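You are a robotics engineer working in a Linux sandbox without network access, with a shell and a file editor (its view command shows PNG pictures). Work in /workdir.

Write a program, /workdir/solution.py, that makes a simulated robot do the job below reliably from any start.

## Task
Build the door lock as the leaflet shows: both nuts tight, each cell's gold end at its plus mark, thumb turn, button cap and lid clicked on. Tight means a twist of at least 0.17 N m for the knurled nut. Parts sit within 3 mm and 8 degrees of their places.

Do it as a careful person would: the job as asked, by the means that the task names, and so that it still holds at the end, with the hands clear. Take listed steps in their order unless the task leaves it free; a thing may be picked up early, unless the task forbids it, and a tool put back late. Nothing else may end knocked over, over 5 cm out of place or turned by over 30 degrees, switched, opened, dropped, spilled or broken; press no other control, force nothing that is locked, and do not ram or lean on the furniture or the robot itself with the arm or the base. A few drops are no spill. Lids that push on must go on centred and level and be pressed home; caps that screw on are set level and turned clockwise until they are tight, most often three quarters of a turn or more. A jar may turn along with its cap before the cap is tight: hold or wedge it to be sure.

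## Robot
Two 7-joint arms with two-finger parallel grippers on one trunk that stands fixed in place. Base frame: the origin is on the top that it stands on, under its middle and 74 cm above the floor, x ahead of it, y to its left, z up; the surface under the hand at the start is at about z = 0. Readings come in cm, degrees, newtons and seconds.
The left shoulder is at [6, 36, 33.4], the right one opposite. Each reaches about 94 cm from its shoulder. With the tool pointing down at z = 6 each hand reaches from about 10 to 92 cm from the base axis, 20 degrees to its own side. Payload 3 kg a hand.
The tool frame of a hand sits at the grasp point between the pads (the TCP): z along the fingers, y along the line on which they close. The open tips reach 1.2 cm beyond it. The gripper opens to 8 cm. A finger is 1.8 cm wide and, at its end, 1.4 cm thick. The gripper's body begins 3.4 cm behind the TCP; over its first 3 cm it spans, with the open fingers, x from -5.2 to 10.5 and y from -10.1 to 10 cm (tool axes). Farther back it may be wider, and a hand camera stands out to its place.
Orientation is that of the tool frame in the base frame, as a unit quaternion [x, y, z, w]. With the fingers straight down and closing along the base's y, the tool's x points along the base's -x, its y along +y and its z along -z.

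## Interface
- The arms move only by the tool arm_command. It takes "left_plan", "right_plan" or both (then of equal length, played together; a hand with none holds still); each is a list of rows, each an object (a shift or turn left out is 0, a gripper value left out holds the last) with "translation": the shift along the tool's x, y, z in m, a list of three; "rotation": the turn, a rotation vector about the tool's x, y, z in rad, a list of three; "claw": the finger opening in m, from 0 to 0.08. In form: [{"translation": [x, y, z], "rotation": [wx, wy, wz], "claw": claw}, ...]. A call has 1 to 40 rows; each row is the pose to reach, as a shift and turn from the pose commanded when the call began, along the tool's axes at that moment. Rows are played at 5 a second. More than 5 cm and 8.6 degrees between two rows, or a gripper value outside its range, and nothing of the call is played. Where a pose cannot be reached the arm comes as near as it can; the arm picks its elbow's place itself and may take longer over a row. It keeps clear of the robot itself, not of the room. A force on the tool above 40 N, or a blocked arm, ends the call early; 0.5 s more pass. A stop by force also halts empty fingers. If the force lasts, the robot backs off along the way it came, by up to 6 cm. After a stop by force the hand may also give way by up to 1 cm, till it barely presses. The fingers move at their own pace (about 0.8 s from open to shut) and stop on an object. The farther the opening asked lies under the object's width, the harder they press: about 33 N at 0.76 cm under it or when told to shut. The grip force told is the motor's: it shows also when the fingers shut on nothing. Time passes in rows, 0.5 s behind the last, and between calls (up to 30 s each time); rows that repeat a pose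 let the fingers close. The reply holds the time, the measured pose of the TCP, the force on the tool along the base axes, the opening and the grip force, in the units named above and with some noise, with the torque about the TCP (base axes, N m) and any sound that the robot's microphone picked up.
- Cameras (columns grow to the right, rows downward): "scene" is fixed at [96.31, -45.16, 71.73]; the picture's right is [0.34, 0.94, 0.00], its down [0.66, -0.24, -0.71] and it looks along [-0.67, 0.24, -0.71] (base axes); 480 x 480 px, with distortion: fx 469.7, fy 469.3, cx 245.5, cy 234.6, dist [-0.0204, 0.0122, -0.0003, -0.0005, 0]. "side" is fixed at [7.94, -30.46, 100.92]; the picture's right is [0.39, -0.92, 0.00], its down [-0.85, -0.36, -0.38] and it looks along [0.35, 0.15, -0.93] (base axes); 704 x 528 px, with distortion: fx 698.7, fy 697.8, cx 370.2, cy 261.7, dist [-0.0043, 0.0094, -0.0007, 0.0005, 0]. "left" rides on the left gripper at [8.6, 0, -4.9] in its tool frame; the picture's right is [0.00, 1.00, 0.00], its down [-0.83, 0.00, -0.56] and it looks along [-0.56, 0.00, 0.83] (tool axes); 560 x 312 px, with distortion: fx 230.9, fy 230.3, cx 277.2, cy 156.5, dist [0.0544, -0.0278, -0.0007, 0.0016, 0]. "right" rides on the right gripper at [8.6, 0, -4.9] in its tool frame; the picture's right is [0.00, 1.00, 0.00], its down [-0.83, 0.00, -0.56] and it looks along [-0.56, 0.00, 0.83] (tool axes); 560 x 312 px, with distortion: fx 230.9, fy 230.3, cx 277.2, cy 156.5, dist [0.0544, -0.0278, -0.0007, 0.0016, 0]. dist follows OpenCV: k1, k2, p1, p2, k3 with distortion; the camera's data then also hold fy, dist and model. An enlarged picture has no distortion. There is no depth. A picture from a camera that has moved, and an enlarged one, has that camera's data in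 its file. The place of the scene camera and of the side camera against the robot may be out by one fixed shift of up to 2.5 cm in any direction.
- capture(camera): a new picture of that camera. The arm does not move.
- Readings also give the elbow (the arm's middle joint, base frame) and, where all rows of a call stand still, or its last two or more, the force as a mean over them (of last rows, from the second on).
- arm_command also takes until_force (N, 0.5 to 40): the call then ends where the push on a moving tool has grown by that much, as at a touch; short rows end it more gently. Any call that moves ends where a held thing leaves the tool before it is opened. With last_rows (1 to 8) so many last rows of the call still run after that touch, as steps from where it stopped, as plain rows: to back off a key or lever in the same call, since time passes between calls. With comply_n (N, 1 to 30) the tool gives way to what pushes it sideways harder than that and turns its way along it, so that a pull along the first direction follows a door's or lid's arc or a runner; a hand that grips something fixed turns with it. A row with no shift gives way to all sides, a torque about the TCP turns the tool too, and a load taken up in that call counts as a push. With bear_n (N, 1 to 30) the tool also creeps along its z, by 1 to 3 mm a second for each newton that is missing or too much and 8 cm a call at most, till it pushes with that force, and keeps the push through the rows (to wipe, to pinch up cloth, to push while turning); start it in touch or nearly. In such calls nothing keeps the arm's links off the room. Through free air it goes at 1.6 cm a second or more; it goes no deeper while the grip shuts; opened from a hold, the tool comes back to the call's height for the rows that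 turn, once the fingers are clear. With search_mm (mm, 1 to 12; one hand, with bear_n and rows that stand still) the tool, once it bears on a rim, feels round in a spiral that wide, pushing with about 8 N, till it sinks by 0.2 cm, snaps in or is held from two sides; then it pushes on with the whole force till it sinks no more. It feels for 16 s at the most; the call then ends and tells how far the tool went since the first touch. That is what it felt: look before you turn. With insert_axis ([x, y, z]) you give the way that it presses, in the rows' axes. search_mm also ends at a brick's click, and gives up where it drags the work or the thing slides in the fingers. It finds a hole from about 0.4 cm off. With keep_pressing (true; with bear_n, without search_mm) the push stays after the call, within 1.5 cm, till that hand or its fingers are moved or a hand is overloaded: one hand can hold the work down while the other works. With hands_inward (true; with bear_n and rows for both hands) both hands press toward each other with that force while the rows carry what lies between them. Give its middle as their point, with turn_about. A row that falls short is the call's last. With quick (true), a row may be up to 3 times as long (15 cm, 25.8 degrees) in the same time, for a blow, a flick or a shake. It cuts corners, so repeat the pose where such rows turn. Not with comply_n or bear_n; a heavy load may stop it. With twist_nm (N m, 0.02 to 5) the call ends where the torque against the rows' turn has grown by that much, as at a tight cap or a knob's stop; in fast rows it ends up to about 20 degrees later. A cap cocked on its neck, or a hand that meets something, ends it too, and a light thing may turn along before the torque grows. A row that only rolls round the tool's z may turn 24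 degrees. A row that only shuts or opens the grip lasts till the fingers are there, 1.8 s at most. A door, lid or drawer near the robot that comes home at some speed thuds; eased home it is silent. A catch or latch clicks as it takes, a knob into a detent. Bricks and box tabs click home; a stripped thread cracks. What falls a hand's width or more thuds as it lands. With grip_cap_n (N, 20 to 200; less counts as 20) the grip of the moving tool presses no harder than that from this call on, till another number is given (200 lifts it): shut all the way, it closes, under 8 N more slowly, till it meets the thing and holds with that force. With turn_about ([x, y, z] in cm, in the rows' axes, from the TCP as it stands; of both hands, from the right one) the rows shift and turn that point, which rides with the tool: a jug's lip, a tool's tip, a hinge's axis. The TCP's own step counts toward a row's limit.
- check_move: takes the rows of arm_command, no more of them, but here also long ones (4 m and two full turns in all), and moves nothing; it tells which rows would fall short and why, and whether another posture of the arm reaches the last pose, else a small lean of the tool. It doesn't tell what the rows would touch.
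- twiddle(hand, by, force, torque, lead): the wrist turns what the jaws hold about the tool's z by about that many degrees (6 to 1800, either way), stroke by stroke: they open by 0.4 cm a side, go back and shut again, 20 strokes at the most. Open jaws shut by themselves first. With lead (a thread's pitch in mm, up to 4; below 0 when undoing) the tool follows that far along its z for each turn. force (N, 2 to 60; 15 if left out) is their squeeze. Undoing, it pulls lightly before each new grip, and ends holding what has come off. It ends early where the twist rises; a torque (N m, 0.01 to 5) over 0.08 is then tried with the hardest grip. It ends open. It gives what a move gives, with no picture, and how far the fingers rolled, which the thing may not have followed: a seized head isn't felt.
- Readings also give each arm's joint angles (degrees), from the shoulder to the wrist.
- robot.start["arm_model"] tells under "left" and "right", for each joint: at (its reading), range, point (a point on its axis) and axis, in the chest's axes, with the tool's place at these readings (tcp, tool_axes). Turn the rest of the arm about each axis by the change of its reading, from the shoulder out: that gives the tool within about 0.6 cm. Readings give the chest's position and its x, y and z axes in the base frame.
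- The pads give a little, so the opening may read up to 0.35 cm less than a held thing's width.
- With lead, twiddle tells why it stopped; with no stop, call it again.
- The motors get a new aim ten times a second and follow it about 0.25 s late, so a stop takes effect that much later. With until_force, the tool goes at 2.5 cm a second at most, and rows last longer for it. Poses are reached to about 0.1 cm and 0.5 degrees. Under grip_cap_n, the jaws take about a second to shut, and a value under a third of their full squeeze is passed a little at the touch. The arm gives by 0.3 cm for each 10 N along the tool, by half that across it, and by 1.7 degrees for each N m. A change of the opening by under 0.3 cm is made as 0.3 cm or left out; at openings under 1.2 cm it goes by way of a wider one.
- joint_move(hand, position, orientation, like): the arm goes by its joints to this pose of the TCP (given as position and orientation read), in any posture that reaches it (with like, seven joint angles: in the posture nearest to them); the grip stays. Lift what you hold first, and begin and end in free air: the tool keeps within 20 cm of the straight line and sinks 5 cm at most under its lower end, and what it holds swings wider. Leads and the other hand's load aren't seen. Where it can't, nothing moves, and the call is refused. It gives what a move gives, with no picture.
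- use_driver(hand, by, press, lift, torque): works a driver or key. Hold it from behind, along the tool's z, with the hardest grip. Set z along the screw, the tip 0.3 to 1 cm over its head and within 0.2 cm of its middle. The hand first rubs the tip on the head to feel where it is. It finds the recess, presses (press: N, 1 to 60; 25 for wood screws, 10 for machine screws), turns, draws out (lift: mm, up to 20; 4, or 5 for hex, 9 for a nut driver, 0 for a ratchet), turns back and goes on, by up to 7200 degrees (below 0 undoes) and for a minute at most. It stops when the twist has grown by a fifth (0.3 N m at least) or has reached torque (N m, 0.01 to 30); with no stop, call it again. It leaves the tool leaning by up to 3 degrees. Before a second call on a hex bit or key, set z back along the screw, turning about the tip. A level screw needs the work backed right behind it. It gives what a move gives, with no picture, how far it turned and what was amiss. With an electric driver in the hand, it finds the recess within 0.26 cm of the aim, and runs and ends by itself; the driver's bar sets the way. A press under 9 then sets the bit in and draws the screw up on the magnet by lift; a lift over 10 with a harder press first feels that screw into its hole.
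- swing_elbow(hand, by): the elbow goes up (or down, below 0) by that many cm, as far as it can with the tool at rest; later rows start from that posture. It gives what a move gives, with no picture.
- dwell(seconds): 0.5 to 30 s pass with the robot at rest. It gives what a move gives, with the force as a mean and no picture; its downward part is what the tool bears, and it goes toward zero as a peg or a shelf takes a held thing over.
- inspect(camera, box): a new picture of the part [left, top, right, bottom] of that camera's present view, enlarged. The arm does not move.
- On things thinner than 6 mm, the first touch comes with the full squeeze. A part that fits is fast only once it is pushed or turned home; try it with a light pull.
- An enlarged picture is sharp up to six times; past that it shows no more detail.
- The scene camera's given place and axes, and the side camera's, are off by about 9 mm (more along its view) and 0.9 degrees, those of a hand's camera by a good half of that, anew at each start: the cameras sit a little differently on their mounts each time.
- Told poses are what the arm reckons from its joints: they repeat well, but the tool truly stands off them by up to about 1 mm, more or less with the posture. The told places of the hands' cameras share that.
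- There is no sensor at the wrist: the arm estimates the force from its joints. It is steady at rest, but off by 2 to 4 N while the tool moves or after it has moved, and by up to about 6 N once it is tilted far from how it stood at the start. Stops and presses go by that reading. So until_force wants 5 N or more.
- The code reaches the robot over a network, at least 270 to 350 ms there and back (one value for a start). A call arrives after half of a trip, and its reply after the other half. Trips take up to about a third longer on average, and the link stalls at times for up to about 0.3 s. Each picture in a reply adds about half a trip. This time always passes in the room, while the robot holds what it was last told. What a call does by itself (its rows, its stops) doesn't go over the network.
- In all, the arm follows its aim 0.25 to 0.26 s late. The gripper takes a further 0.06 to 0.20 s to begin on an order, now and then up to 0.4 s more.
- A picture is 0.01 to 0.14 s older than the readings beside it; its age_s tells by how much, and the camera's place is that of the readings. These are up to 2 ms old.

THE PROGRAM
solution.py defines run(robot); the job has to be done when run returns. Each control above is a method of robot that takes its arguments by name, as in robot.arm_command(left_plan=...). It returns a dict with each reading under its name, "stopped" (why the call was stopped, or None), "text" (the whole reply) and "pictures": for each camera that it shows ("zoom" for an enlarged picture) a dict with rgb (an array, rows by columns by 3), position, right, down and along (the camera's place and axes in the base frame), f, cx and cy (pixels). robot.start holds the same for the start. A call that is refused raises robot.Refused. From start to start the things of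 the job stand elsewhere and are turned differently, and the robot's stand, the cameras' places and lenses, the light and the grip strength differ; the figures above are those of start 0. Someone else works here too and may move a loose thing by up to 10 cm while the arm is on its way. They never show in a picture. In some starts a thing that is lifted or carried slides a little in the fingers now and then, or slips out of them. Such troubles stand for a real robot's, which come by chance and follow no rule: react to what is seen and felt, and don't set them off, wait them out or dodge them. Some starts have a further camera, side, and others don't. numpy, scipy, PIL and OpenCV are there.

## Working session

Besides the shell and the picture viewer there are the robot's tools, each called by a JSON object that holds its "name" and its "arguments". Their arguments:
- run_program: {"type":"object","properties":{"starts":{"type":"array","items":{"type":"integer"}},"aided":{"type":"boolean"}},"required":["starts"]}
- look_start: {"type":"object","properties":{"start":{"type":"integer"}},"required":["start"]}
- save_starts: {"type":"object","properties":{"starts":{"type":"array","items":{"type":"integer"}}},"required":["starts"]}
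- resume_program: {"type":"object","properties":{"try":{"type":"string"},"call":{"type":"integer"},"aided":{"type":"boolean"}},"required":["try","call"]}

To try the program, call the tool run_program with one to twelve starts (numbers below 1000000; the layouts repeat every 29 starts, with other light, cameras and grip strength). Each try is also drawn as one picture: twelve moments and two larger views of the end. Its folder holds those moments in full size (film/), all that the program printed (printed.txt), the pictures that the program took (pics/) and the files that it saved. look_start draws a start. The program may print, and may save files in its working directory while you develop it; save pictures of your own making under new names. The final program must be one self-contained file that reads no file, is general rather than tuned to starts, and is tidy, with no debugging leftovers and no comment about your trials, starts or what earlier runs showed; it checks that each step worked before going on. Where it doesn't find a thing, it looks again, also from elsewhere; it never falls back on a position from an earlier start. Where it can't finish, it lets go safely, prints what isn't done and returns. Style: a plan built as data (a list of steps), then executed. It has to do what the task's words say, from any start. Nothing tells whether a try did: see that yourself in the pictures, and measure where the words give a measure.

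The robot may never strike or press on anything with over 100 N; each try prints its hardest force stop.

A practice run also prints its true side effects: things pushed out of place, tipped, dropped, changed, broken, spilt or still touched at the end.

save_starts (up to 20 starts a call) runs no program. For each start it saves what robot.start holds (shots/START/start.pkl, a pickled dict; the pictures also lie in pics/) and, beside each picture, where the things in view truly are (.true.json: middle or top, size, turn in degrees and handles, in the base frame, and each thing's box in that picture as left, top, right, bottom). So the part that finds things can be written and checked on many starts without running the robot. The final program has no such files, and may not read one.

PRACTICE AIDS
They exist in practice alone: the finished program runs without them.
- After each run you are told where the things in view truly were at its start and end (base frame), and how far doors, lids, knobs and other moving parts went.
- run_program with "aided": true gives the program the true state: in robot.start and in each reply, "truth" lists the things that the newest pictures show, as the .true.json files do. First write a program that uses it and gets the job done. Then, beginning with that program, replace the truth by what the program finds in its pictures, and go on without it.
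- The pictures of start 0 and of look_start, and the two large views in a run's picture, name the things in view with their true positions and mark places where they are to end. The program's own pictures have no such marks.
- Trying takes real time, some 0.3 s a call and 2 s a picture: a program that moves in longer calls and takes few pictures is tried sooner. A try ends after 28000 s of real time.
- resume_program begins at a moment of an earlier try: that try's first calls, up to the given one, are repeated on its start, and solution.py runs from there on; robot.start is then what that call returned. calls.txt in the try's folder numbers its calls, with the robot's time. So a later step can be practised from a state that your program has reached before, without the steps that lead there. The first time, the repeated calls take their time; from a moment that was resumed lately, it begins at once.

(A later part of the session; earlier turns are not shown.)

```bash
cd /workdir && cat src/c_motion.py src/d_shapes.py
```

```text
# ---------------------------------------------------------------- moving clear of things

class Trouble(Exception):
    """A step did not work; the program may try it again."""


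class Refusal(Trouble):
    """The robot would not do a call."""


SELF_PAIRS = np.array([(i, j) for i, j in itertools.combinations(range(len(SPHERES)), 2)
                       if SPHERE_LINK[j] - SPHERE_LINK[i] >= 4
                       or SPHERE_LINK[i] == 4 and SPHERE_LINK[j] == 6 and SPHERES[i, 2] < -5])
JOINT_WEIGHT = np.array([1, 1, 1, 1, 0.6, 0.6, 0.35])
FOLDS = ((-44, 140), (-30, 125), (-35, 105), (-20, 85), (-25, 75))


def folded(way, shoulder, elbow):
    """An arm drawn in toward its own foot, with the tool pointing down."""
    return np.array([way, shoulder, 0, elbow, 0, 180 - shoulder - elbow, 0.0])


class Room:
    """What the links must keep clear of: the robot itself, the table, walls and tall things."""

    def __init__(self):
        self.walls = np.zeros((0, 4))
        self.tall = []
        self.posture, self.parked = {}, {}
        self.random = np.random.default_rng(0)

    def furnish(self, base, stand):
        """Sets the walls behind and beside the work, and a place for each arm to wait that is far from the work."""
        feet = apply(inv(base), list(SHOULDER.values()))[:, 0]
        back = apply(inv(base), stand.points.mean(0))[1] + 4
        self.walls = np.array([(0, -1, 0, back), (1, 0, 0, max(64, 14 - feet.min())),
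                               (-1, 0, 0, max(64, 14 + feet.max()))]) @ inv(base)
        self.tall = [stand]
        places = [*itertools.product(range(-40, 41, 16), range(-20, 21, 10)), *itertools.product((-9, 0, 9), (-4, 4))]
        tools = [base @ tool_at((x, y, 5), yaw) for x, y in places for yaw in range(0, 360, 90)]
        self.parked = {}
        self.parked = {hand: self.waiting_posture(hand, base, tools) for hand in HANDS}

    def waiting_posture(self, hand, base, tools):
        """The folded posture that is least in the way of the other arm at these tool poses, and easy to swing to."""
        theirs = np.vstack([self.choices(OTHER[hand], T)[0][:1] for T in tools])
        centres = sphere_centres(OTHER[hand], theirs).reshape(-1, 3)
        toward = np.degrees(np.arctan2(*(base[:3, 3] - SHOULDER[hand])[1::-1]))

        def cost(q):
            gaps = cdist(centres, sphere_centres(hand, q[None])[0]).reshape(len(theirs), -1).min(1)
            cramped = max(0, 3 - self.clearance(hand, np.linspace(np.r_[toward, q[1:]], q, 16), {}).min())
            overhead = max(0, 55 - norm((tool_pose(hand, q) - base)[:2, 3]))
            return abs(q[0] - toward) / 30 - q[3] / 25 + 8 * np.clip(26 - gaps, 0, 14).mean() + 3 * cramped + overhead / 6

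        return min((folded(way, *bend) for way in range(-135, 136, 15) for bend in FOLDS), key=cost)

    def clearance(self, hand, q, others, load=0.0):
        """The least gap of each posture, with the other arm as in `others` and a ball of radius `load` in hand."""
        centres, radii, links = sphere_centres(hand, q), SPHERES[:, 3], SPHERE_LINK
        i, j = SELF_PAIRS.T
        gaps = [norm(centres[:, i] - centres[:, j]) - radii[i] - radii[j] - np.where(links[i] < 2, OWN_MARGIN, -0.5),
                centres[..., 2] - radii + np.where(links < 6, -4.5, 2)]
        if load:
            centres = np.concatenate([centres, tool_points(hand, q)[:, None]], 1)
            radii, links = np.r_[radii, load], np.r_[links, 6]
        fixed = STAND_SPHERES + np.outer(np.arange(len(STAND_SPHERES)) >= len(MAST_SPHERES), [0, 0, 0, OWN_MARGIN])
        if OTHER[hand] in others:
            other = sphere_centres(OTHER[hand], others[OTHER[hand]][None])[0]
            fixed = np.vstack([fixed, np.c_[other, SPHERES[:, 3] + OWN_MARGIN + 0.5]])
        outer = links >= 2
        apart = cdist(centres[:, outer].reshape(-1, 3), fixed[:, :3]) - fixed[:, 3]
        gaps.append(apart.min(1).reshape(len(q), -1) - radii[outer])
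        gaps += [centres[:, outer] @ wall[:3] + wall[3] - radii[outer] for wall in self.walls]
        gaps += [(centres @ s.planes[:, :3].T + s.planes[:, 3]).max(-1) - radii for s in self.tall]
        return np.concatenate(gaps, 1).min(1)

    def hides(self, eye, points, hand=None):
        """Which points the robot hides from an eye, not counting the hand that carries the eye."""
        balls = np.vstack([STAND_SPHERES] + [np.c_[sphere_centres(h, self.posture[h][None])[0], SPHERES[:, 3]]
                                             [(SPHERE_LINK < 6) | (h != hand)] for h in HANDS])
        rays, centres = points - eye, balls[:, :3] - eye
        share = (rays @ centres.T / norm(rays)[:, None] ** 2).clip(0, 1)
        return (norm(share[..., None] * rays[:, None] - centres) < balls[:, 3]).any(1)

    def strain(self, hand, q):
        """How awkward each posture is; infinite where it is out of range or too near to something."""
        spare, gap = limit_room(hand, q), self.clearance(hand, q, self.parked)
        cost = ((q[:, 2] / 50) ** 2 + (q[:, 4] / 60) ** 2 + 25 / spare.clip(1) + 6 / gap.clip(0.5, 8)
                + (np.minimum(q[:, 3] - 60, 0) / 15) ** 2)
        return np.where((spare > 7) & (gap > 0.7), cost, np.inf)

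    def choices(self, hand, T):
        """Free postures for a tool pose with their costs, the most comfortable first."""
        q = postures(hand, T)
        q = q[(limit_room(hand, q) > 9) & (np.abs(q[:, 2]) < 100) & (np.abs(q[:, 4]) < 120) & (q[:, 3] > 35)]
        cost = self.strain(hand, q) if len(q) else np.zeros(0)
        order = np.argsort(cost)[:np.isfinite(cost).sum()]
        return q[order], cost[order]

    def route(self, hand, start, goal, load):
        """Postures through which straight joint moves lead to the goal, well above the work."""
        ends = np.array([start, goal])
        at_ends = self.clearance(hand, ends, self.posture, load) - 0.3
        floor = min(CLEAR_HEIGHT + 2, tool_points(hand, ends)[:, 2].min()) - 1.5

        def free(a, b):
            q = np.linspace(a, b, 2 + int(np.abs(JOINT_WEIGHT * (b - a)).max() / 2))
            level = link_frames(hand, q)[0][:, 6, 2, 2].max() < -0.2
            need = (at_ends + (cdist(q * JOINT_WEIGHT, ends * JOINT_WEIGHT) - 15).clip(0) / 15).min(1).clip(None, 2.5)
            return (level and tool_points(hand, q)[:, 2].min() > floor
                    and np.all(self.clearance(hand, q, self.posture, load) > need))

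        if free(start, goal):
            return [goal]
        trees = [[[start]], [[goal]]]
        for attempt in range(2500):
            aim = self.random.normal(start + self.random.random() * (goal - start), (15 + attempt / 25) * JOINT_WEIGHT)
            aim = aim.clip(LIMITS[hand][:, 0] + 12, LIMITS[hand][:, 1] - 12)
            grown = []
            for tree in trees:
                path = min(tree, key=lambda p: norm(JOINT_WEIGHT * (p[-1] - aim)))
                for share in (1.0, 0.3):
                    step = path[-1] + share * (aim - path[-1])
                    if free(path[-1], step):
                        tree.append(path + [step])
                        grown += [tree[-1]] * (share == 1)
                        break
            if len(grown) == 2:
                path, short = grown[0] + grown[1][-2::-1], [start]
                while len(path) > 1:
                    path = path[next((k for k in range(len(path) - 1, 1, -1) if free(path[0], path[k])), 1):]
                    short.append(path[0])
                return short[1:]
        raise Trouble(f'no free way for the {hand} arm')

    def lowered(self, hand, q, height, load):
        """A posture like this one with the tool down at a height, if that is free."""
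        T = tool_pose(hand, q)
        way = follow(hand, q, shift(z=min(0, height - T[2, 3])) @ T)
        free = (limit_room(hand, way) > 9) & (self.clearance(hand, way, self.posture, load) > 2.5)
        return way[max(0, [*free, False].index(False) - 1)]


class Arm:
    """One arm with its hand and camera. `load` is how far what it holds stands out from the grasp point."""

    def __init__(self, name, link, room):
        self.name, self.link, self.room = name, link, room
        self.lens = Picture(link.robot.start['pictures'][name])
        self.mount = np.eye(4)
        self.load = 0.0
        self.aim = self.at

    def reading(self, key):
        return np.array(self.link.readings[f'{self.name}_{key}'], float)

    @property
    def at(self):
        T = pose(self.reading('position'))
        T[:3, :3] = Rotation.from_quat(self.reading('orientation')).as_matrix()
        return T

    @property
    def q(self):
        return self.reading('joint angles') * SENSE[self.name]

    @property
    def width(self):
        return float(self.reading('gripper_width'))

    def play(self, rows, **options):
        return self.link.call('arm_command', **{f'{self.name}_plan': rows}, **options)

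    def path(self, poses, **options):
        """Goes through poses, one a row. With until_force or twist_nm it tells whether it was stopped."""
        moves = [untwist(inv(self.aim) @ T) for T in poses]
        stopped = self.play([{'translation': (move[:3] / 100).tolist(), 'rotation': np.radians(move[3:]).tolist()}
                             for move in moves], **options)['stopped']
        astray = norm(untwist(inv(poses[-1]) @ self.at) / [1, 1, 1, 5, 5, 5]) > 0.7
        self.aim = self.at if stopped or astray else poses[-1]
        if stopped and not options or astray and not stopped:
            raise Trouble(f'the {self.name} hand did not get where it was sent')
        return bool(stopped)

    def line(self, goal, pace=2.5, **options):
        """Goes straight, `pace` cm a row."""
        move = untwist(inv(self.aim) @ goal)
        count = int(np.clip(np.ceil(max(norm(move[:3]) / pace, norm(move[3:]) / 7)), 1, 40))
        return self.path([between(self.aim, goal, k / count) for k in range(1, count + 1)], **options)

    def roll(self, angle):
        """Turns the hand quickly about its own axis."""
        count = int(abs(angle) / 23) + 1
        self.path([self.aim @ turn(z=angle * k / count) for k in range(1, count + 1)])

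    def grip(self, opening, **options):
        if self.play([{'claw': float(np.clip(opening, 0, 8)) / 100}], **options)['stopped']:
            self.aim = self.at
        return self.width

    def travel(self, goal):
        """Goes by the joints to a posture on a way that is clear, and level if the hand holds something.

        The robot finds its own way past a piece that it refuses.
        """
        corners, pieces = [self.q, *self.room.route(self.name, self.q, goal, self.load or EMPTY_HAND)], []
        for start, end in zip(corners, corners[1:]):
            way = tool_points(self.name, np.linspace(start, end, 9))
            bow = norm(way - np.linspace(way[0], way[-1], 9)).max()
            count = 1 + int(max(np.sqrt(bow / (1.5 if self.load else 5)), np.abs(JOINT_WEIGHT * (end - start)).max() / 70))
            pieces.extend(np.linspace(start, end, count + 1)[1:])
        height = tool_points(self.name, np.array([self.q, goal]))[:, 2].max()
        for q in pieces[:-1]:
            with suppress(Refusal):
                self.swing(self.room.lowered(self.name, q, height, self.load) if self.load else q)
        self.swing(goal)

    def swing(self, q):
        T = tool_pose(self.name, q)
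        stopped = self.link.call('joint_move', hand=self.name, position=T[:3, 3].tolist(),
                                 orientation=Rotation.from_matrix(T[:3, :3]).as_quat().tolist(),
                                 like=(q * SENSE[self.name]).tolist())['stopped']
        self.aim = T
        if stopped or norm((self.at - T)[:3, 3]) > 2:
            self.aim = self.at
            raise Trouble(f'the {self.name} arm was stopped on its way')

    def picture(self, box=None):
        if box is None:
            data = self.link.call('capture', camera=self.name)['pictures'][self.name]
        else:
            data = self.link.call('inspect', camera=self.name, box=[int(round(b)) for b in box])['pictures']['zoom']
        picture = Picture(data)
        picture.tool = picture.told @ inv(MOUNT)
        picture.tool[:3, 3] = self.reading('position')
        picture.at = picture.tool @ MOUNT @ self.mount
        return picture

    def close_up(self, points, most=4.0):
        """A picture enlarged to just hold these points."""
        self.lens.at = self.at @ MOUNT @ self.mount
        size = np.array([self.lens.width, self.lens.height])
        uv = self.lens.project(points).clip(0, size)
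        half = size / 2 * np.clip(np.max((np.ptp(uv, axis=0) + 16) / size), 1 / most, 1)
        middle = np.clip((uv.min(0) + uv.max(0)) / 2, half, size - half)
        return self.picture(np.r_[middle - half, middle + half])


class Link:
    """The robot, with its newest readings and the number of clicks that it has heard."""

    def __init__(self, robot, room):
        self.robot, self.room, self.readings, self.clicks = robot, room, {}, 0
        self.note(robot.start)

    def note(self, reply):
        self.readings.update(reply)
        for hand in HANDS:
            self.room.posture[hand] = np.array(self.readings[f'{hand}_joint angles'], float) * SENSE[hand]

    def call(self, control, **arguments):
        try:
            reply = getattr(self.robot, control)(**arguments)
        except self.robot.Refused as refusal:
            raise Refusal(f'{control} was refused: {refusal}') from None
        self.note(reply)
        self.clicks += 'snap' in str(reply.get('heard'))
        return reply


# ---------------------------------------------------------------- the lock and its parts
# A part's frame lies on its underside. The base's frame lies on the table, x toward the bolt, y toward the leaflet.

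DECK = 1.6
SLOTS = (-9.0, -7.2, -5.4, -3.6)
STUDS = ((-0.7, 0.5), (9.3, 4.0))
SPINDLE, POST, RING, BOLT_PIN, CRADLE = (4.2, 1.0), (7.1, 1.7), (6.8, 4.25), (6.4, -2.4), (1.0, 3.2)
STEM = (-3.5, -3.6)
ALONG, ACROSS = (0, 180), (90, 270)


def underside(mark):
    return mark.moved(turn(x=180))


def slab(x, y, z, colour, side=None):
    """A box whose top face shows as a face of its own."""
    return [block(x, y, z, colour if side is None else side), patch(x, y, z[1], colour)]


def peg(x, y, z, r, colour, bevel=0.0, side=None):
    return [rod(x, y, z, r, colour if side is None else side, bevel), disc(x, y, z[1], r - bevel, colour)]


def roller(axis, span, z, r, colour):
    """A cylinder that lies along x (axis 0) or y (axis 1) at height z."""
    return rod(0, 0, span, r, colour).moved(shift(z=z) @ (turn(x=-90) if axis else turn(y=90)))


def base_shape():
    solids = [block((-13.12, 13.61), (-7.37, 7.37), (0, 1.26), 'grey', 0.1)]
    solids += slab((-10.7, 10.72), (-5.91, 5.91), (1.26, DECK), 'steel', '')
    solids += [rod(x, y, (1.26, 1.31), 0.36, '') for x in (-12.19, 12.62) for y in (-6.4, 6.4)]
    solids += [patch((-10.02, -2.55), (-2.55, 2.55), DECK, 'black')]
    solids += [block((x - 0.15, x + 0.15), (-2.55, 2.55), (DECK, 2.26), 'black') for x in np.arange(-9.9, -2, 1.8)]
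    for side in (-1, 1):
        section = ((2.95, DECK), (2.95, 2.58), (2.55, DECK), (2.55, 2.32))
        solids.append(Solid([(x, side * y, z) for x in (-10.02, -2.55) for y, z in section], 'black'))
        solids.append(block((9.0, 9.94), sorted(BOLT_PIN[1] + side * np.array([1.05, 1.35])), (DECK, 2.16), ''))
        end = CRADLE[0] + side * np.array([1.75, 1.45, 0.8])
        solids.append(block(sorted(end[:2]), (1.95, 4.45), (DECK, 1.96), 'black'))
        solids += [block(sorted(end[1:]), y, (DECK, 1.96), 'black') for y in ((1.95, 2.25), (4.15, 4.45))]
        x = 1.3 + side * 1.9
        solids += [rod(x, -4.4, (DECK, 2.17), 0.4, 'gold'), rod(x, -4.4, (2.17, 2.87), 0.176, 'gold', 0.05)]
    solids += [rod(*RING, (DECK, 1.99), 1.05, 'black'), disc(*RING, 1.99, 0.75, '')]
    solids += [block((-0.3, 2.9), (-2.2, -1.7), (DECK, 2.15), 'black')]
    solids += peg(*BOLT_PIN, (DECK, 2.68), 0.3, '', 0.1)
    for at, collar, step, r, top in [(STUDS[0], 0.42, 4.63, 0.295, 5.88), (STUDS[1], 0.42, 4.63, 0.295, 5.88),
                                     (SPINDLE, 0.6, 2.19, 0.295, 6.68), (POST, 0.5, 2.18, 0.245, 3.89)]:
        solids += [rod(*at, (DECK, step), collar, '')] + peg(*at, (step, top), r, '', 0.1)
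    return solids


def plus_mark(slot, end):
    """Points on the gold plate that marks the plus end of a slot, if it is at this end."""
    return [(slot + x, y * end, DECK) for x in (-0.38, 0.38) for y in (1.28, 2.12)]


def gear_shape(root, hub, bore, colour):
    return ([Solid(rod(0, 0, (0, 0.55), root + 0.13, colour).points, colour, sharp=False), disc(0, 0, 0.6, root, colour)]
            + peg(0, 0, (0.6, 1.6), hub, colour) + [disc(0, 0, 1.6, bore, '')]
            + [underside(disc(0, 0, 0, root, colour)), underside(disc(0, 0, 0, bore, ''))])


def finger_marks(opening):
    """The sides of both fingers that face the camera, in the tool frame."""
    return [Solid([(0.87, side * (opening / 2 + y), z) for y in span for z in (-0.545, 1.115)], colour, (1, 0, 0))
            for side in (-1, 1) for span, colour in (((0.0, 0.936), 'black'), ((0.936, 1.433), 'white'))]


def hand_boxes(opening, closing_to=None):
    """Boxes (low and high corner, tool frame) round fingers, body and camera."""
    inner = (opening if closing_to is None else closing_to) / 2
    boxes = [((-3.2, -10.3, -13), (3.2, 10.3, -3.4)), ((-5.3, -3, -13), (-3.2, 3, -5.2)),
             ((6.3, -2.3, -9), (11, 2.3, -3.6))]
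    for x, thick, z in ((0.9, 1.44, (-0.55, TIP)), (1.07, 1.9, (-1.6, -0.55)), (1.07, 2.65, (-3.4, -1.6))):
        boxes += [((-x, inner, z[0]), (x, opening / 2 + thick, z[1])), ((-x, -opening / 2 - thick, z[0]), (x, -inner, z[1]))]
    return np.array(boxes, float)


def finger_solids(opening):
    return [block(*box.T, '') for box in hand_boxes(opening)[3:]]


@dataclass
class Grip:
    """Where the pads meet a part, how far the tips go past that, the width there, and the turns of the hand that suit.

    Not every grip leaves room for fitting the part.
    """
    centre: tuple
    depth: float
    width: float
    yaws: tuple = ALONG
    fits: bool = False


@dataclass(eq=False)
class Kind:
    """A kind of part. It is the same when turned by `period`, and has about the same colours when moved by `doubts`.

    `falls` are the turns in which it may come to rest after a fall. Each makes a Kind of its own: the same `part`,
    moved by `rest`.
    """
    name: str
    solids: list
    period: float = 360
    grips: tuple = ()
    doubts: tuple = (np.eye(4),)
    falls: tuple = ()
    part: 'Kind' = None
    rest: np.ndarray = None

    def __post_init__(self):
        if self.part is None:
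            self.part, self.rest = self, np.eye(4)

    @cached_property
    def lies(self):
        """The part upright and in each way that it may lie after a fall."""
        return [self, *map(self.fallen, self.falls)]

    def fallen(self, fall):
        rest = shift(*-apply(fall, self.middle)[:2], -apply(fall, self.points)[:, 2].min()) @ fall
        grips = []
        for grip in self.grips:
            ways = [(rest @ pose(yaw=yaw + more))[:3, 1] for yaw in grip.yaws for more in range(0, 360, max(self.period, 90))]
            yaws = {round(np.degrees(np.arctan2(-x, y))) % 360 for x, y, z in ways if abs(z) < 0.1}
            grips.append(Grip(apply(rest, grip.centre), grip.depth, grip.width, tuple(sorted(yaws))))
        period = self.period if fall is OVER else 360
        return Kind(self.name, placed(self.solids, rest), period, tuple(grip for grip in grips if grip.yaws),
                    tuple(turn(z=yaw) for yaw in range(0, period, 30)), part=self, rest=rest)

    @cached_property
    def points(self):
        return np.vstack([s.points for s in self.solids])

    @cached_property
    def radius(self):
        return norm(self.points[:, :2]).max()

    @cached_property
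    def height(self):
        return self.points[:, 2].max()

    @cached_property
    def middle(self):
        """About where the weight is."""
        return self.skin.mean(0)

    @cached_property
    def lift(self):
        """The height of the hand at which the part clears the lock."""
        return 11 + self.height + self.radius / 7

    @cached_property
    def skin(self):
        """Points all over the surface."""
        return np.vstack([s.skin(0.25 + self.radius / 40) for s in self.solids if s.facing is None])


ROUND = 15
EITHER_WAY = (np.eye(4), turn(z=180))
SIDE, OVER = turn(x=90), turn(x=180)
BASE = Kind('base', base_shape())
CELL = Kind('cell', [roller(1, (-2.5, 0.9), 0.7, 0.7, 'teal'), roller(1, (0.9, 2.36), 0.7, 0.7, 'gold'),
                     roller(1, (2.36, 2.5), 0.7, 0.22, '')],
            360, (Grip((0, 0, 0.85), 0.3, 5.0, fits=True), Grip((0, 0, 0.75), 0.25, 1.4, ACROSS),
                  *(Grip((0, y, 0.7), 0.48, 1.4, ACROSS) for y in (0, 1.4, -1.4))), EITHER_WAY, (SIDE,))
BUZZER = Kind('buzzer', [*peg(0, 0, (0, 1.3), 0.69, 'dark'), disc(0, 0, 1.3, 0.14, ''), underside(disc(0, 0, 0, 0.69, 'dark'))],
              ROUND, (Grip((0, 0, 0.95), 0.35, 1.4, fits=True), *(Grip((0, 0, z), 0.55, 1.4) for z in (0.75, 0.4))),
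              falls=(SIDE, OVER))
BOLT = Kind('bolt', slab((-3.17, 1.86), (-1, 1), (0, 1.2), 'steel')
            + [block((1.86, 3.2), (-0.98, 0.98), (0, 1.3), 'gold', 0.2), disc(-2.14, 0, 1.2, 0.38, ''),
               underside(disc(-2.14, 0, 0, 0.38, ''))],
            360, (Grip((-0.5, 0, 0.9), 0.3, 2.0, fits=True), Grip((0, 0, 0.75), 0.35, 6.4, ACROSS, True),
                  *(Grip((x, 0, 0.8), 0.4, 2.0) for x in (1.5, -2))), EITHER_WAY, (SIDE, turn(y=90), turn(y=-90)))
BOARD = Kind('board', slab((-2.49, 2.49), (-1.79, 1.79), (0, 0.17), 'board')
             + [block((-0.95, 0.95), (-0.9, 0.5), (0.17, 1.6), 'blue', 0.08),
                block((1.55, 2.24), (0.2, 1.4), (0.17, 0.67), 'white'),
                block((-2.15, -1.25), (0.35, 1.25), (0.17, 0.33), 'black')]
             + [mark for x in (-1.9, 1.9) for mark in (disc(x, -1.18, 0.17, 0.26, ''), underside(disc(x, 1.18, 0, 0.26, '')))],
             360, (Grip((0, -0.2, 1.1), 0.55, 1.4, fits=True), Grip((0, -0.2, 1.25), 0.4, 1.9, ACROSS),
                   Grip((0, 0, 0.1), 0.5, 3.6), Grip((0, 0, 0.1), 0.5, 5.0, ACROSS)),
             falls=(OVER, turn(x=-145), turn(x=123)))
MOTOR = Kind('motor', [block((-1.4, 1.4), (-0.89, 0.89), (0, 1.7), 'steel', 0.28), patch((-1.19, -0.6), (-0.6, 0.6), 1.71, 'red'),
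                       roller(0, (1.4, 2.0), 0.88, 0.15, ''), roller(0, (2.0, 3.63), 0.88, 0.36, 'white')],
             360, (Grip((0.1, 0, 1.05), 0.35, 1.8, fits=True), Grip((1.1, 0, 0.88), 0.55, 5.0, ACROSS),
                   Grip((0, 0, 0.85), 0.55, 1.8)), falls=(SIDE, turn(x=-90), OVER, turn(y=-90)))
LARGE_GEAR = Kind('large gear', gear_shape(1.65, 0.85, 0.34, 'white'),
                  ROUND, (Grip((0, 0, 1.25), 0.47, 1.7, fits=True), Grip((0, 0, 0.35), 0.5, 3.1)),
                  falls=(SIDE, turn(x=128), OVER))
SMALL_GEAR = Kind('small gear', gear_shape(1.07, 0.65, 0.29, 'orange'),
                  ROUND, (Grip((0, 0, 1.25), 0.43, 1.3, fits=True), Grip((0, 0, 0.35), 0.5, 2.1)), falls=(turn(x=112), OVER))
COVER = Kind('cover', slab((-6.29, 6.29), (-5.79, 5.79), (0, 3.4), 'steel', '')
             + peg(-0.1, 1, (3.4, 4.5), 2.1, 'steel', side='') + [disc(-0.1, 1, 4.5, 0.38, '')]
             + [disc(x - 4.3, y, 3.4, 0.4, '') for x, y in STUDS] + peg(*STEM, (3.4, 4.0), 0.4, '', 0.08),
             360, (Grip((-0.1, 1, 4.1), 0.52, 4.2, tuple(np.arange(22.5, 360, 45)), True),),
             tuple(turn(z=yaw) for yaw in range(0, 360, 90)))
NUT = Kind('nut', [rod(0, 0, (0, 0.37), 0.7, 'gold'), rod(0, 0, (0.35, 1.34), 1.235, 'gold'),
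                   disc(0, 0, 1.4, 1.197, 'gold'), disc(0, 0, 1.4, 0.335, ''),
                   *map(underside, (disc(0, 0, -0.35, 1.197, 'gold'), disc(0, 0, 0, 0.7, 'gold'), disc(0, 0, 0, 0.335, '')))],
           ROUND, (Grip((0, 0, 0.95), 0.4, 2.4, fits=True), Grip((0, 0, 0.6), 0.55, 2.4)), falls=(SIDE, OVER))
CAP = Kind('button cap', peg(0, 0, (0, 1.2), 0.945, 'red', 0.1)
           + [underside(disc(0, 0, 0, 0.945, 'red')), underside(disc(0, 0, 0, 0.44, ''))],
           ROUND, (Grip((0, 0, 0.8), 0.4, 1.9, fits=True), Grip((0, 0, 0.35), 0.55, 1.9)), falls=(turn(x=84), OVER))
TURN = Kind('thumb turn', [rod(0, 0, (0, 0.7), 1.49, 'black'), block((-1.69, 1.69), (-0.445, 0.445), (0.67, 2.2), 'black', 0.28),
                           underside(disc(0, 0, 0, 0.36, ''))],
            180, (Grip((0, 0, 1.55), 0.6, 0.9, fits=True), Grip((0, 0, 1.45), 0.45, 3.4, ACROSS), Grip((0, 0, 0.4), 0.5, 2.9)),
            tuple(turn(z=a) for a in range(0, 180, 20)), (turn(x=122), turn(y=77), OVER))
LID = Kind('lid', [block((-4.1, 4.1), (-3.3, 3.3), (-0.1, 2.2), 'black', 0.22),
                   block((-1.77, 1.77), (-0.6, 0.6), (1.95, 3.2), 'grey', 0.28)],
           180, (Grip((0, 0, 2.8), 0.42, 1.2, fits=True), Grip((0, 0, 2.8), 0.42, 3.4, ACROSS), Grip((0, 0, 1.2), 0.5, 6.6)),
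           falls=(SIDE, turn(y=90), turn(x=160), OVER))
RACK = Kind('rack', [block((-7.4, 7.4), (-1.49, 1.49), (0, 0.5), 'wood', 0.05)]
            + [block((x + side - 0.125, x + side + 0.125), (-1.49, 1.49), (0.5, 0.9), 'wood')
               for x in (-5.7, -1.9, 1.9, 5.7) for side in (-0.87, 0.87)],
            180, (), tuple(shift(x) for x in np.linspace(-3.8, 3.8, 9)))
LEAFLET = Kind('leaflet', placed([patch((-21, 21), (0, 30.2), 0, ''), patch((-21, 21), (0, 9), 0.01, 'paper', False)],
                                 turn(x=61.5)))
LEAFLET_STAND = Solid([(x, y, z) for x in (-21, 21) for y, z in ((0, 0), (14.4, 26.6), (20, 26.6), (20, 0))], '')
BEHIND_BASE = Solid([(x, y, z) for x in (-30, 30) for y, z in ((22, 0), (34, 28), (42, 28), (42, 0))], '')
PARTS = {CELL: 4, BUZZER: 1, BOLT: 1, BOARD: 1, MOTOR: 1, LARGE_GEAR: 1, SMALL_GEAR: 1, COVER: 1, NUT: 2, CAP: 1, TURN: 1, LID: 1}
```

```bash
cd /workdir && cat src/e_vision.py src/f_bench.py
```

```text
# ---------------------------------------------------------------- finding things by their colours
# A colour is a range of brightness, red and blue (logs, against green), all taken against the table top's colour.
# The table top itself is greener in shadow and paler where it shines.

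COLOURS = {
    'black': ((-9, -1.05), (-0.35, 0.3), (-0.3, 0.3)),
    'dark': ((-9, -0.3), (-0.35, 0.3), (-0.3, 0.3)),
    'grey': ((-0.9, 0.3), (0.0, 0.2), (0.1, 0.3)),
    'steel': ((-0.85, 0.9), (0.02, 0.22), (0.03, 0.26)),
    'white': ((-0.15, 0.9), (0.08, 0.24), (-0.02, 0.18)),
    'paper': ((-0.9, 0.9), (0.08, 0.26), (-0.05, 0.18)),
    'gold': ((-1.7, 0.8), (0.12, 0.48), (-1.6, -0.14)),
    'wood': ((-0.9, 0.5), (0.24, 0.55), (-0.5, -0.12)),
    'orange': ((-1.9, 0.5), (0.5, 1.5), (-2.2, -0.35)),
    'red': ((-1.4, 0.3), (0.5, 1.9), (-0.25, 0.2)),
    'teal': ((-1.4, 0.2), (-1.4, -0.3), (0.05, 0.35)),
    'blue': ((-1.8, 0.2), (-1.3, -0.1), (0.45, 1.2)),
    'board': ((-2.3, -0.15), (-1.7, -0.12), (-0.8, 0.0)),
}
TABLE_PALENESS = ((-1.5, -0.8, -0.3, 0, 0.35), (-0.1, -0.065, -0.035, 0, 0.07))


def shade(picture, colour):
    """How well each pixel has this colour, from 0 to 1."""
    if not picture.shades:
        logs = np.log(cv2.GaussianBlur(picture.rgb.astype(np.float32), (0, 0), 0.6) + 4)
        few = logs[::3, ::3].reshape(-1, 3)
        green = few[:, 1] - (few[:, 0] + few[:, 2]) / 2
        top = few[(green > 0.07) & (green < 0.3) & (few[:, 1] > 4.2)]
        logs -= np.median(top, axis=0) if len(top) > 0.03 * len(few) else np.log([150, 172, 152])
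        light, red, blue = logs.mean(2), logs[..., 0] - logs[..., 1], logs[..., 2] - logs[..., 1]
        glare = picture.shades['glare'] = ((picture.rgb[..., 0].astype(np.float32) - 228) / 12).clip(0, 1)
        picture.shades['tones'] = light, red, blue
        dark = np.clip(-light, 0, 1.5)
        pale = (red + blue) / 2 - np.interp(light, *TABLE_PALENESS)
        picture.shades['table'] = np.min([(0.07 - pale) / 0.03, (pale + 0.09 + 0.08 * dark) / 0.04, (light + 1.4) / 0.4,
                                          (0.12 + 0.06 * dark - np.abs(red - blue + 0.015)) / 0.04, (0.48 - light) / 0.1,
                                          1 - glare], axis=0).clip(0, 1)
    if colour not in picture.shades:
        tones, table = picture.shades['tones'], picture.shades['table']
        beyond = [np.maximum(lo - value, value - hi) / soft
                  for value, (lo, hi), soft in zip(tones, COLOURS[colour], (0.3, 0.06, 0.06))]
        own = (1 - np.max(beyond, axis=0)).clip(0, 1)
        if colour == 'black':
            own = np.maximum(own, 0.65 * shade(picture, 'dark'))
        else:
            own = np.maximum(own, 0.25) * (1 - 0.9 * table)
        if colour in ('gold', 'steel', 'white'):
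            warm = colour == 'gold' and tones[1] - tones[2] > 0.14
            own = np.maximum(own, picture.shades['glare'] * (0.6 + 0.25 * warm))
        picture.shades[colour] = own
    return picture.shades[colour]


@cache
def probes(kind):
    """Points by colour on what shows of a kind from above, places that ring it, and the points of its rim next to them."""
    cell = kind.radius / 50
    corner = kind.points.min(0)[:2] - 22 * cell
    size = ((np.ptp(kind.points, axis=0)[1::-1]) / cell).astype(int) + 45
    grid = np.stack(np.meshgrid(*map(np.arange, size[::-1])), -1) * cell + corner
    which, top = np.zeros(size, np.uint8), np.zeros(size)
    for k, solid in enumerate(kind.solids):
        up = solid.planes if solid.facing is None else np.array([np.r_[solid.facing, -solid.facing @ solid.points[0]]])
        up = up[up[:, 2] > 0.05]
        rim = cv2.convexHull(((solid.points[:, :2] - corner) / cell * 16).astype(np.int32))
        height = np.min(-(grid @ up[:, :2].T + up[:, 3]) / up[:, 2], axis=-1, initial=99)
        shows = (cv2.fillConvexPoly(0 * which, rim, 1, shift=4) > 0) & (height > top - 0.02) & (height < 99)
        which[shows], top[shows] = k + 1, height[shows]
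    surface = np.dstack([grid, top])

    def spread(mask, count):
        cells = np.argwhere(mask)
        chosen, gap = [0], norm(cells - cells[0])
        while len(chosen) < min(count, len(cells)):
            chosen.append(gap.argmax())
            gap = np.minimum(gap, norm(cells - cells[chosen[-1]]))
        return tuple(cells[chosen].T)

    inner = {}
    for colour in sorted({s.colour for s in kind.solids} - {''}):
        mask = np.isin(which, [k + 1 for k, s in enumerate(kind.solids) if s.colour == colour])
        depth = ndimage.distance_transform_edt(mask) * cell
        if depth.max() > 0.15:
            count = int(np.clip(np.sqrt(mask.sum()) / 2.5, 4, 30))
            inner[colour] = surface[spread(depth >= min(0.15 + kind.radius / 30, 0.6 * depth.max()), count)]
    away, nearest = ndimage.distance_transform_edt(which == 0, return_indices=True)
    ring = spread(np.abs(away - min(0.25 / cell + 2, 20)) < 1, 24)
    return inner, grid[ring], surface[tuple(nearest)][ring]


def match(picture, kind, places, z=0.0):
    """How well the picture shows this kind standing at each place (x, y, yaw), from 0 to 1."""
    view = inv(picture.at).astype(np.float32)
    c, s = (f(np.radians(places[:, 2:])).astype(np.float32) for f in (np.cos, np.sin))
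    x, y = places[:, :1].astype(np.float32), places[:, 1:2].astype(np.float32)

    def turned(p):
        p = p.astype(np.float32)
        return c * p[:, 0] - s * p[:, 1], s * p[:, 0] + c * p[:, 1]

    def seen(image, p, height):
        dx, dy = turned(p)
        world = np.stack([x + dx, y + dy, 0 * dx + z + height], -1, dtype=np.float32)
        uv = picture.pixels(world @ view[:3, :3].T + view[:3, 3]).astype(np.float32)
        return np.vstack([cv2.remap(image, part, None, cv2.INTER_LINEAR)
                          for part in np.array_split(uv, 1 + len(uv) // 30000)]).mean(1)

    inner, ring, rim = probes(kind)
    fresh = 1 - 0.6 * picture.known * (z < 1 and kind is not CELL)
    shares = [seen(shade(picture, colour) * fresh, p, p[:, 2]) for colour, p in inner.items()]
    weights = np.sqrt([len(p) for p in inner.values()])
    inside = np.exp(np.average(np.log(np.array(shares) * 0.9 + 0.1), axis=0, weights=weights))
    if z > 1:
        return inside
    dx, dy = turned(ring - rim[:, :2])
    behind = dx * (picture.at[0, 3] - x) + dy * (picture.at[1, 3] - y) < 0
    around = seen(np.maximum(shade(picture, 'table'), 0.9 * picture.known), ring, rim[:, 2] * behind)
    return inside * (0.15 + 0.85 * around ** 2)


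def spot(picture, kind, middle, reach, count=1, yaws=None, z=0.0, usable=None):
    """The best matches (score, pose) of a kind that stands at height z within reach of a point."""
    step = max(0.25, kind.radius / 9)
    line = np.arange(-reach, reach + step / 2, step)
    grid = np.stack(np.meshgrid(line, line), -1).reshape(-1, 2) + np.asarray(middle)[:2]
    inner = probes(kind)[0]
    colour = min(inner, key=lambda name: (name in ('white', 'steel', 'grey', 'paper', 'gold'), -len(inner[name])))
    key = inner[colour][norm(inner[colour] - inner[colour].mean(0)).argmin()]
    local = apply(inv(picture.at), np.c_[grid, np.full(len(grid), z + key[2])])
    uv = picture.pixels(local)
    ahead = picture.inside(uv) & (local[:, 2] > 3)
    seeds = grid[ahead][shade(picture, colour)[tuple(np.rint(uv[ahead, ::-1]).astype(int).T)] > 0.55]
    if usable:
        seeds = seeds[usable(np.c_[seeds, np.full(len(seeds), z + key[2])])]
    seeds = seeds[::1 + len(seeds) // 2500]
    places = np.vstack([np.c_[seeds - pose(yaw=yaw)[:2, :2] @ key[:2], np.full(len(seeds), yaw)]
                        for yaw in (np.arange(0, kind.period, ROUND) if yaws is None else yaws)])
    found = []
    scores = match(picture, kind, places, z) if len(places) else np.zeros(0)
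    while len(found) < count + 1 and len(scores) and scores.max() > 0.2:
        best = places[scores.argmax()]
        scores[norm(places[:, :2] - best[:2]) < min(kind.radius, 1.2 + kind.radius / 4)] = 0
        for scale in (1, 0.5, 0.25):
            near = best + scale * np.array(list(itertools.product(
                step * np.arange(-2, 3) / 2, step * np.arange(-2, 3) / 2, [0] if kind.period == ROUND else [-8, -4, 0, 4, 8])))
            value = match(picture, kind, near, z)
            best = np.average(near, axis=0, weights=np.exp((value - value.max()) / 0.01))
        found.append((float(value.max()), pose((*best[:2], z), best[2])))
    return sorted(found, key=lambda item: -item[0])


# ---------------------------------------------------------------- fitting a shape to the edges in pictures

def outline(picture, solids, T, hiding):
    """Points on the edges that should show, and the edges' normals in the picture."""
    view = inv(picture.at) @ T
    eye = inv(view)[:3, 3]
    points, normals = [np.zeros((0, 3))], [np.zeros((0, 2))]
    for solid in solids:
        local = apply(view, solid.points)
        toward = eye - solid.points[0]
        if not solid.sharp or local[:, 2].min() < 0.5 or solid.facing is not None and toward @ solid.facing < 0.15 * norm(toward):
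            continue
        flat = local[:, :2] / local[:, 2:] * picture.focal
        first = cv2.convexHull(flat.astype(np.float32), returnPoints=False)[:, 0]
        second = np.roll(first, -1)
        run = flat[second] - flat[first]
        ends = np.r_[0, np.cumsum(norm(run))]
        at = np.arange(2, ends[-1], max(4, ends[-1] / 250))
        side = np.searchsorted(ends, at) - 1
        share = ((at - ends[side]) / norm(run[side]))[:, None]
        points.append(solid.points[first[side]] * (1 - share) + solid.points[second[side]] * share)
        normals.append(run[side, ::-1] * [1, -1] / norm(run[side])[:, None])
    points, normals = np.vstack(points), np.vstack(normals)
    local = apply(view, points)
    keep = picture.inside(picture.pixels(local), 4) & (norm(local[:, :2]) < 1.5 * local[:, 2])
    keep[keep] = ~blocked(eye, points[keep], solids)
    keep[keep] = ~blocked(picture.at[:3, 3], apply(T, points[keep]), hiding)
    return points[keep], normals[keep]


def nearest_edges(picture, uv, normals, reach):
    """The offsets along the normals of the best edges within `reach` pixels, and their contrast."""
    pitch = max(0.5, reach.max() / 30)
    lag = max(1, round(1 / pitch))
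    steps = np.arange(-int(reach.max() / pitch) - lag - 1, int(reach.max() / pitch) + lag + 2) * pitch
    along = normals[:, ::-1] * [-1, 1]
    profile = sum(sample(picture.light, (uv + k * along)[:, None] + steps[:, None] * normals[:, None]) for k in (-1, 0, 1)) / 3
    rise, contrast = (norm(p[:, 2 * lag:] - p[:, :-2 * lag]) for p in (profile, tone(profile)))
    steps = steps[lag:-lag]
    peaks = contrast[:, 1:-1] * (rise[:, 1:-1] >= rise[:, :-2]) * (rise[:, 1:-1] > rise[:, 2:])
    peaks *= np.abs(steps[1:-1]) <= reach[:, None]
    best = np.argmax(np.sqrt(peaks) * np.exp(-(steps[1:-1] / reach[:, None]) ** 2), axis=1)
    rows = np.arange(len(uv))
    before, top, after = (rise[rows, best + k] for k in range(3))
    between_steps = (0.5 * (before - after) / np.minimum(before - 2 * top + after, -1e-9)).clip(-0.5, 0.5)
    return steps[best + 1] + pitch * between_steps, peaks[rows, best]


def fit(views, solids, guess, spread, reach=0.3, start=None):
    """The pose that lays a shape on the edges of the views (picture, solids in the way), and the share of edges found.

    `spread` tells how far the pose may be off the guess, along and about the shape's axes.
    """
    T = guess if start is None else start
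    trust = 1 / np.square(np.array(spread, float))
    found = 0.0
    for span in np.geomspace(reach, 0.06, 3 + int(np.log2(reach / 0.06) * 1.5)):
        slopes, misses, weights, scales, hits = [], [], [], [], []
        for picture, hiding in views:
            points, normals = outline(picture, solids, T, hiding)
            if len(points) < 8:
                continue
            view = inv(picture.at) @ T
            local = apply(view, points)
            uv, size = picture.pixels(local), local[:, 2] / picture.focal[0]
            offset, contrast = nearest_edges(picture, uv, normals, np.maximum(span / size, 1.6))
            moves = [picture.pixels(apply(view @ twist(v), points)) - uv for v in 1e-3 * np.eye(6)]
            slopes.append(np.array([(m * normals).sum(1) * size / 1e-3 for m in moves]).T)
            misses.append(offset * size)
            scales.append(np.maximum(span / 3.5, 0.6 * size))
            hits.append(contrast > 0.6)
            weights.append(hits[-1] * np.minimum(contrast / 2, 1) * min(1, 150 / len(points)) / (0.03 ** 2 + size ** 2 / 2))
        if not slopes:
            return T, 0.0
        J, miss, weight, scale, hit = (np.concatenate(a) for a in (slopes, misses, weights, scales, hits))
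        step, off = np.zeros(6), untwist(inv(guess) @ T)
        for ease in (3, 2, 1.5, 1, 1, 1):
            w = weight / (1 + ((miss - J @ step) / (ease * scale)) ** 2) ** 2
            step = np.linalg.solve(J.T @ (J * w[:, None]) + np.diag(trust), J.T @ (w * miss) - trust * off)
        T = T @ twist(step)
        found = float(np.mean(hit & (np.abs(miss - J @ step) < scale + 0.02)))
    return T, found


def likeness(picture, kind, at):
    """How well the colours show this kind at about this pose."""
    near = np.array([*at[:2, 3], yaw_of(at)]) + 0.15 * np.array(list(itertools.product((-1, 0, 1), (-1, 0, 1), [0])))
    return match(picture, kind, near, at[2, 3]).max()


def identify(view, kinds, guess):
    """Which of the kinds the view shows at about the guess, and its level pose; None if it shows none of them.

    The guess is that of the first kind. Among those that fit, the one that accounts for the most edges wins.
    """
    picture, found = view[0], []
    for kind in kinds:
        slack = 0.05 if kind.part is kind else 4
        tries = [(0, 0, guess)]
        for start in [guess] * (kind is kinds[0]) + [at for _, at in spot(picture, kind, guess[:3, 3], 1.5, z=guess[2, 3])]:
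            for doubt in kind.doubts:
                at, edges = fit([view], kind.solids, start @ doubt, (0.8, 0.8, 0.03 + slack / 40, slack, slack, 8), 0.5)
                tries.append((edges * (likeness(picture, kind, at) + 0.2), edges, at))
            if max(item[0] for item in tries) > 0.75:
                break
        score, edges, at = max(tries, key=lambda item: item[0])
        LAST.append((kind, edges, score, at, len(outline(picture, kind.solids, at, view[1])[0])))
        if edges > 0.8 or score > (0.6 if kind.part in (BUZZER, TURN) else 0.38) and edges > (0.55 if kind.radius < 3 else 0.4):
            weight = len(outline(picture, kind.solids, at, view[1])[0]) * (edges - 0.5) * score / edges
            yaw = yaw_of(guess) + wrap(yaw_of(at) - yaw_of(guess), kind.period)
            found.append((weight, kind, pose((*at[:2, 3], guess[2, 3]), yaw)))
    return max(found, key=lambda item: item[0])[1:] if found else None


LAST = []


# ---------------------------------------------------------------- how a hand's camera sits on its mount

def mount_by_fingers(picture, opening, mount=None):
    """The camera's offset from its told pose that lays the fingers on their edges in the picture."""
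    tool, marks = picture.tool, finger_marks(opening)
    if mount is None:
        offsets = np.stack(np.mgrid[-1.6:1.6:33j, -1.6:1.6:33j, -2.6:2.6:27j], -1).reshape(-1, 1, 3)
        picture.at, tones = tool @ MOUNT, tone(picture.light)
        points, normals = (a[::3] for a in outline(picture, marks, tool, []))
        uv = picture.pixels(apply(inv(MOUNT), points) - offsets)
        rise = norm(sample(tones, uv + 1.5 * normals) - sample(tones, uv - 1.5 * normals))
        pads, backs = (picture.pixels(apply(inv(MOUNT), np.vstack([(m.points + m.points.mean(0)) / 2 for m in marks[k::2]]))
                                      - offsets) for k in (0, 1))
        contrast = sample(tones[..., 1], backs).min(1) - sample(tones[..., 1], pads).max(1)
        mount = shift(*offsets[(np.minimum(rise, 4).mean(1) + np.minimum(contrast, 2) / 2).argmax(), 0])
    picture.at = tool @ MOUNT @ mount
    seen, found = fit([(picture, [])], marks, tool, (1, 1, 1, 0.01, 0.01, 2), 0.15)
    return inv(MOUNT) @ inv(seen) @ picture.at, found


def mount_by_base(picture, base):
    """The camera's offset with its tilt and height set right, given the pose in which it sees the base."""
    fingers = shift(*apply(picture.tool, [0.9, 0, 0.3]))
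    level = pose(yaw=yaw_of(base)) @ inv(base)
    level[:3, 3] = 0
    right = fingers @ level @ inv(fingers)
    sight = (fingers - picture.at)[:3, 3]
    return inv(picture.tool @ MOUNT) @ shift(*-sight / sight[2] * (right @ base)[2, 3]) @ right @ picture.at


# ---------------------------------------------------------------- what lies where

@dataclass(eq=False)
class Thing:
    kind: Kind
    at: np.ndarray
    fitted: bool = False

    @property
    def solids(self):
        return placed(self.kind.solids, self.at)

    @property
    def points(self):
        return apply(self.at, self.kind.points)

    @property
    def xy(self):
        return self.at[:2, 3]

    def surround(self, margin):
        """Points that enclose all that the thing may take up, and a margin."""
        points = np.vstack([apply(self.at @ doubt, self.kind.points) for doubt in self.kind.doubts])
        return (points[:, None] + circle(0, 0, 0, margin, 4)).reshape(-1, 3)


class Bench:
    """The things on the table, as last seen, and the places from which things have gone."""

    def __init__(self):
        self.things, self.gaps = [], []

    def forget(self, thing):
        self.things.remove(thing)
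        self.gaps.append(thing.xy)

    def first(self, kind):
        return next((t for t in self.things if t.kind is kind), None)

    def loose(self, kind):
        return [t for t in self.things if t.kind is kind and not t.fitted]

    def lacks(self, kind):
        return PARTS.get(kind, 1) - sum(t.kind is kind for t in self.things)

    def has_room(self, thing):
        """Whether a thing could lie there without being inside another; a cell may lie on the rack."""
        top = apply(thing.at, np.vstack(list(probes(thing.kind)[0].values()))) * [1, 1, 0]
        others = [t for t in self.near(thing.xy, thing.kind.radius, [thing]) if {t.kind, thing.kind} != {CELL, RACK}]
        return not others or blocked(np.array([*thing.xy, 999]), top, [s for t in others for s in t.solids]).mean() < 0.2

    def ground(self, thing):
        """The height at which a loose thing lies: on the table, on the base, or a cell on the rack."""
        if thing.at[2, 3] > 1:
            return thing.at[2, 3]
        rack = self.first(RACK)
        on_rack = rack and thing.kind is CELL and np.all(np.abs(apply(inv(rack.at), thing.at[:3, 3])[:2]) < (7.4, 1.2))
        return 0.5 if on_rack else 0.0

    def near(self, xy, reach, without=()):
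        return [t for t in self.things if t not in without and norm(t.xy - xy[:2]) < reach + t.kind.radius]

    def solids(self, xy, reach, without=()):
        return [s for t in self.near(xy, reach, without) for s in t.solids]

    def skin(self, xy, reach, without=()):
        return np.vstack([np.zeros((0, 3))] + [apply(t.at, t.kind.skin) for t in self.near(xy, reach, without)
                                               if t.kind is not LEAFLET])
```

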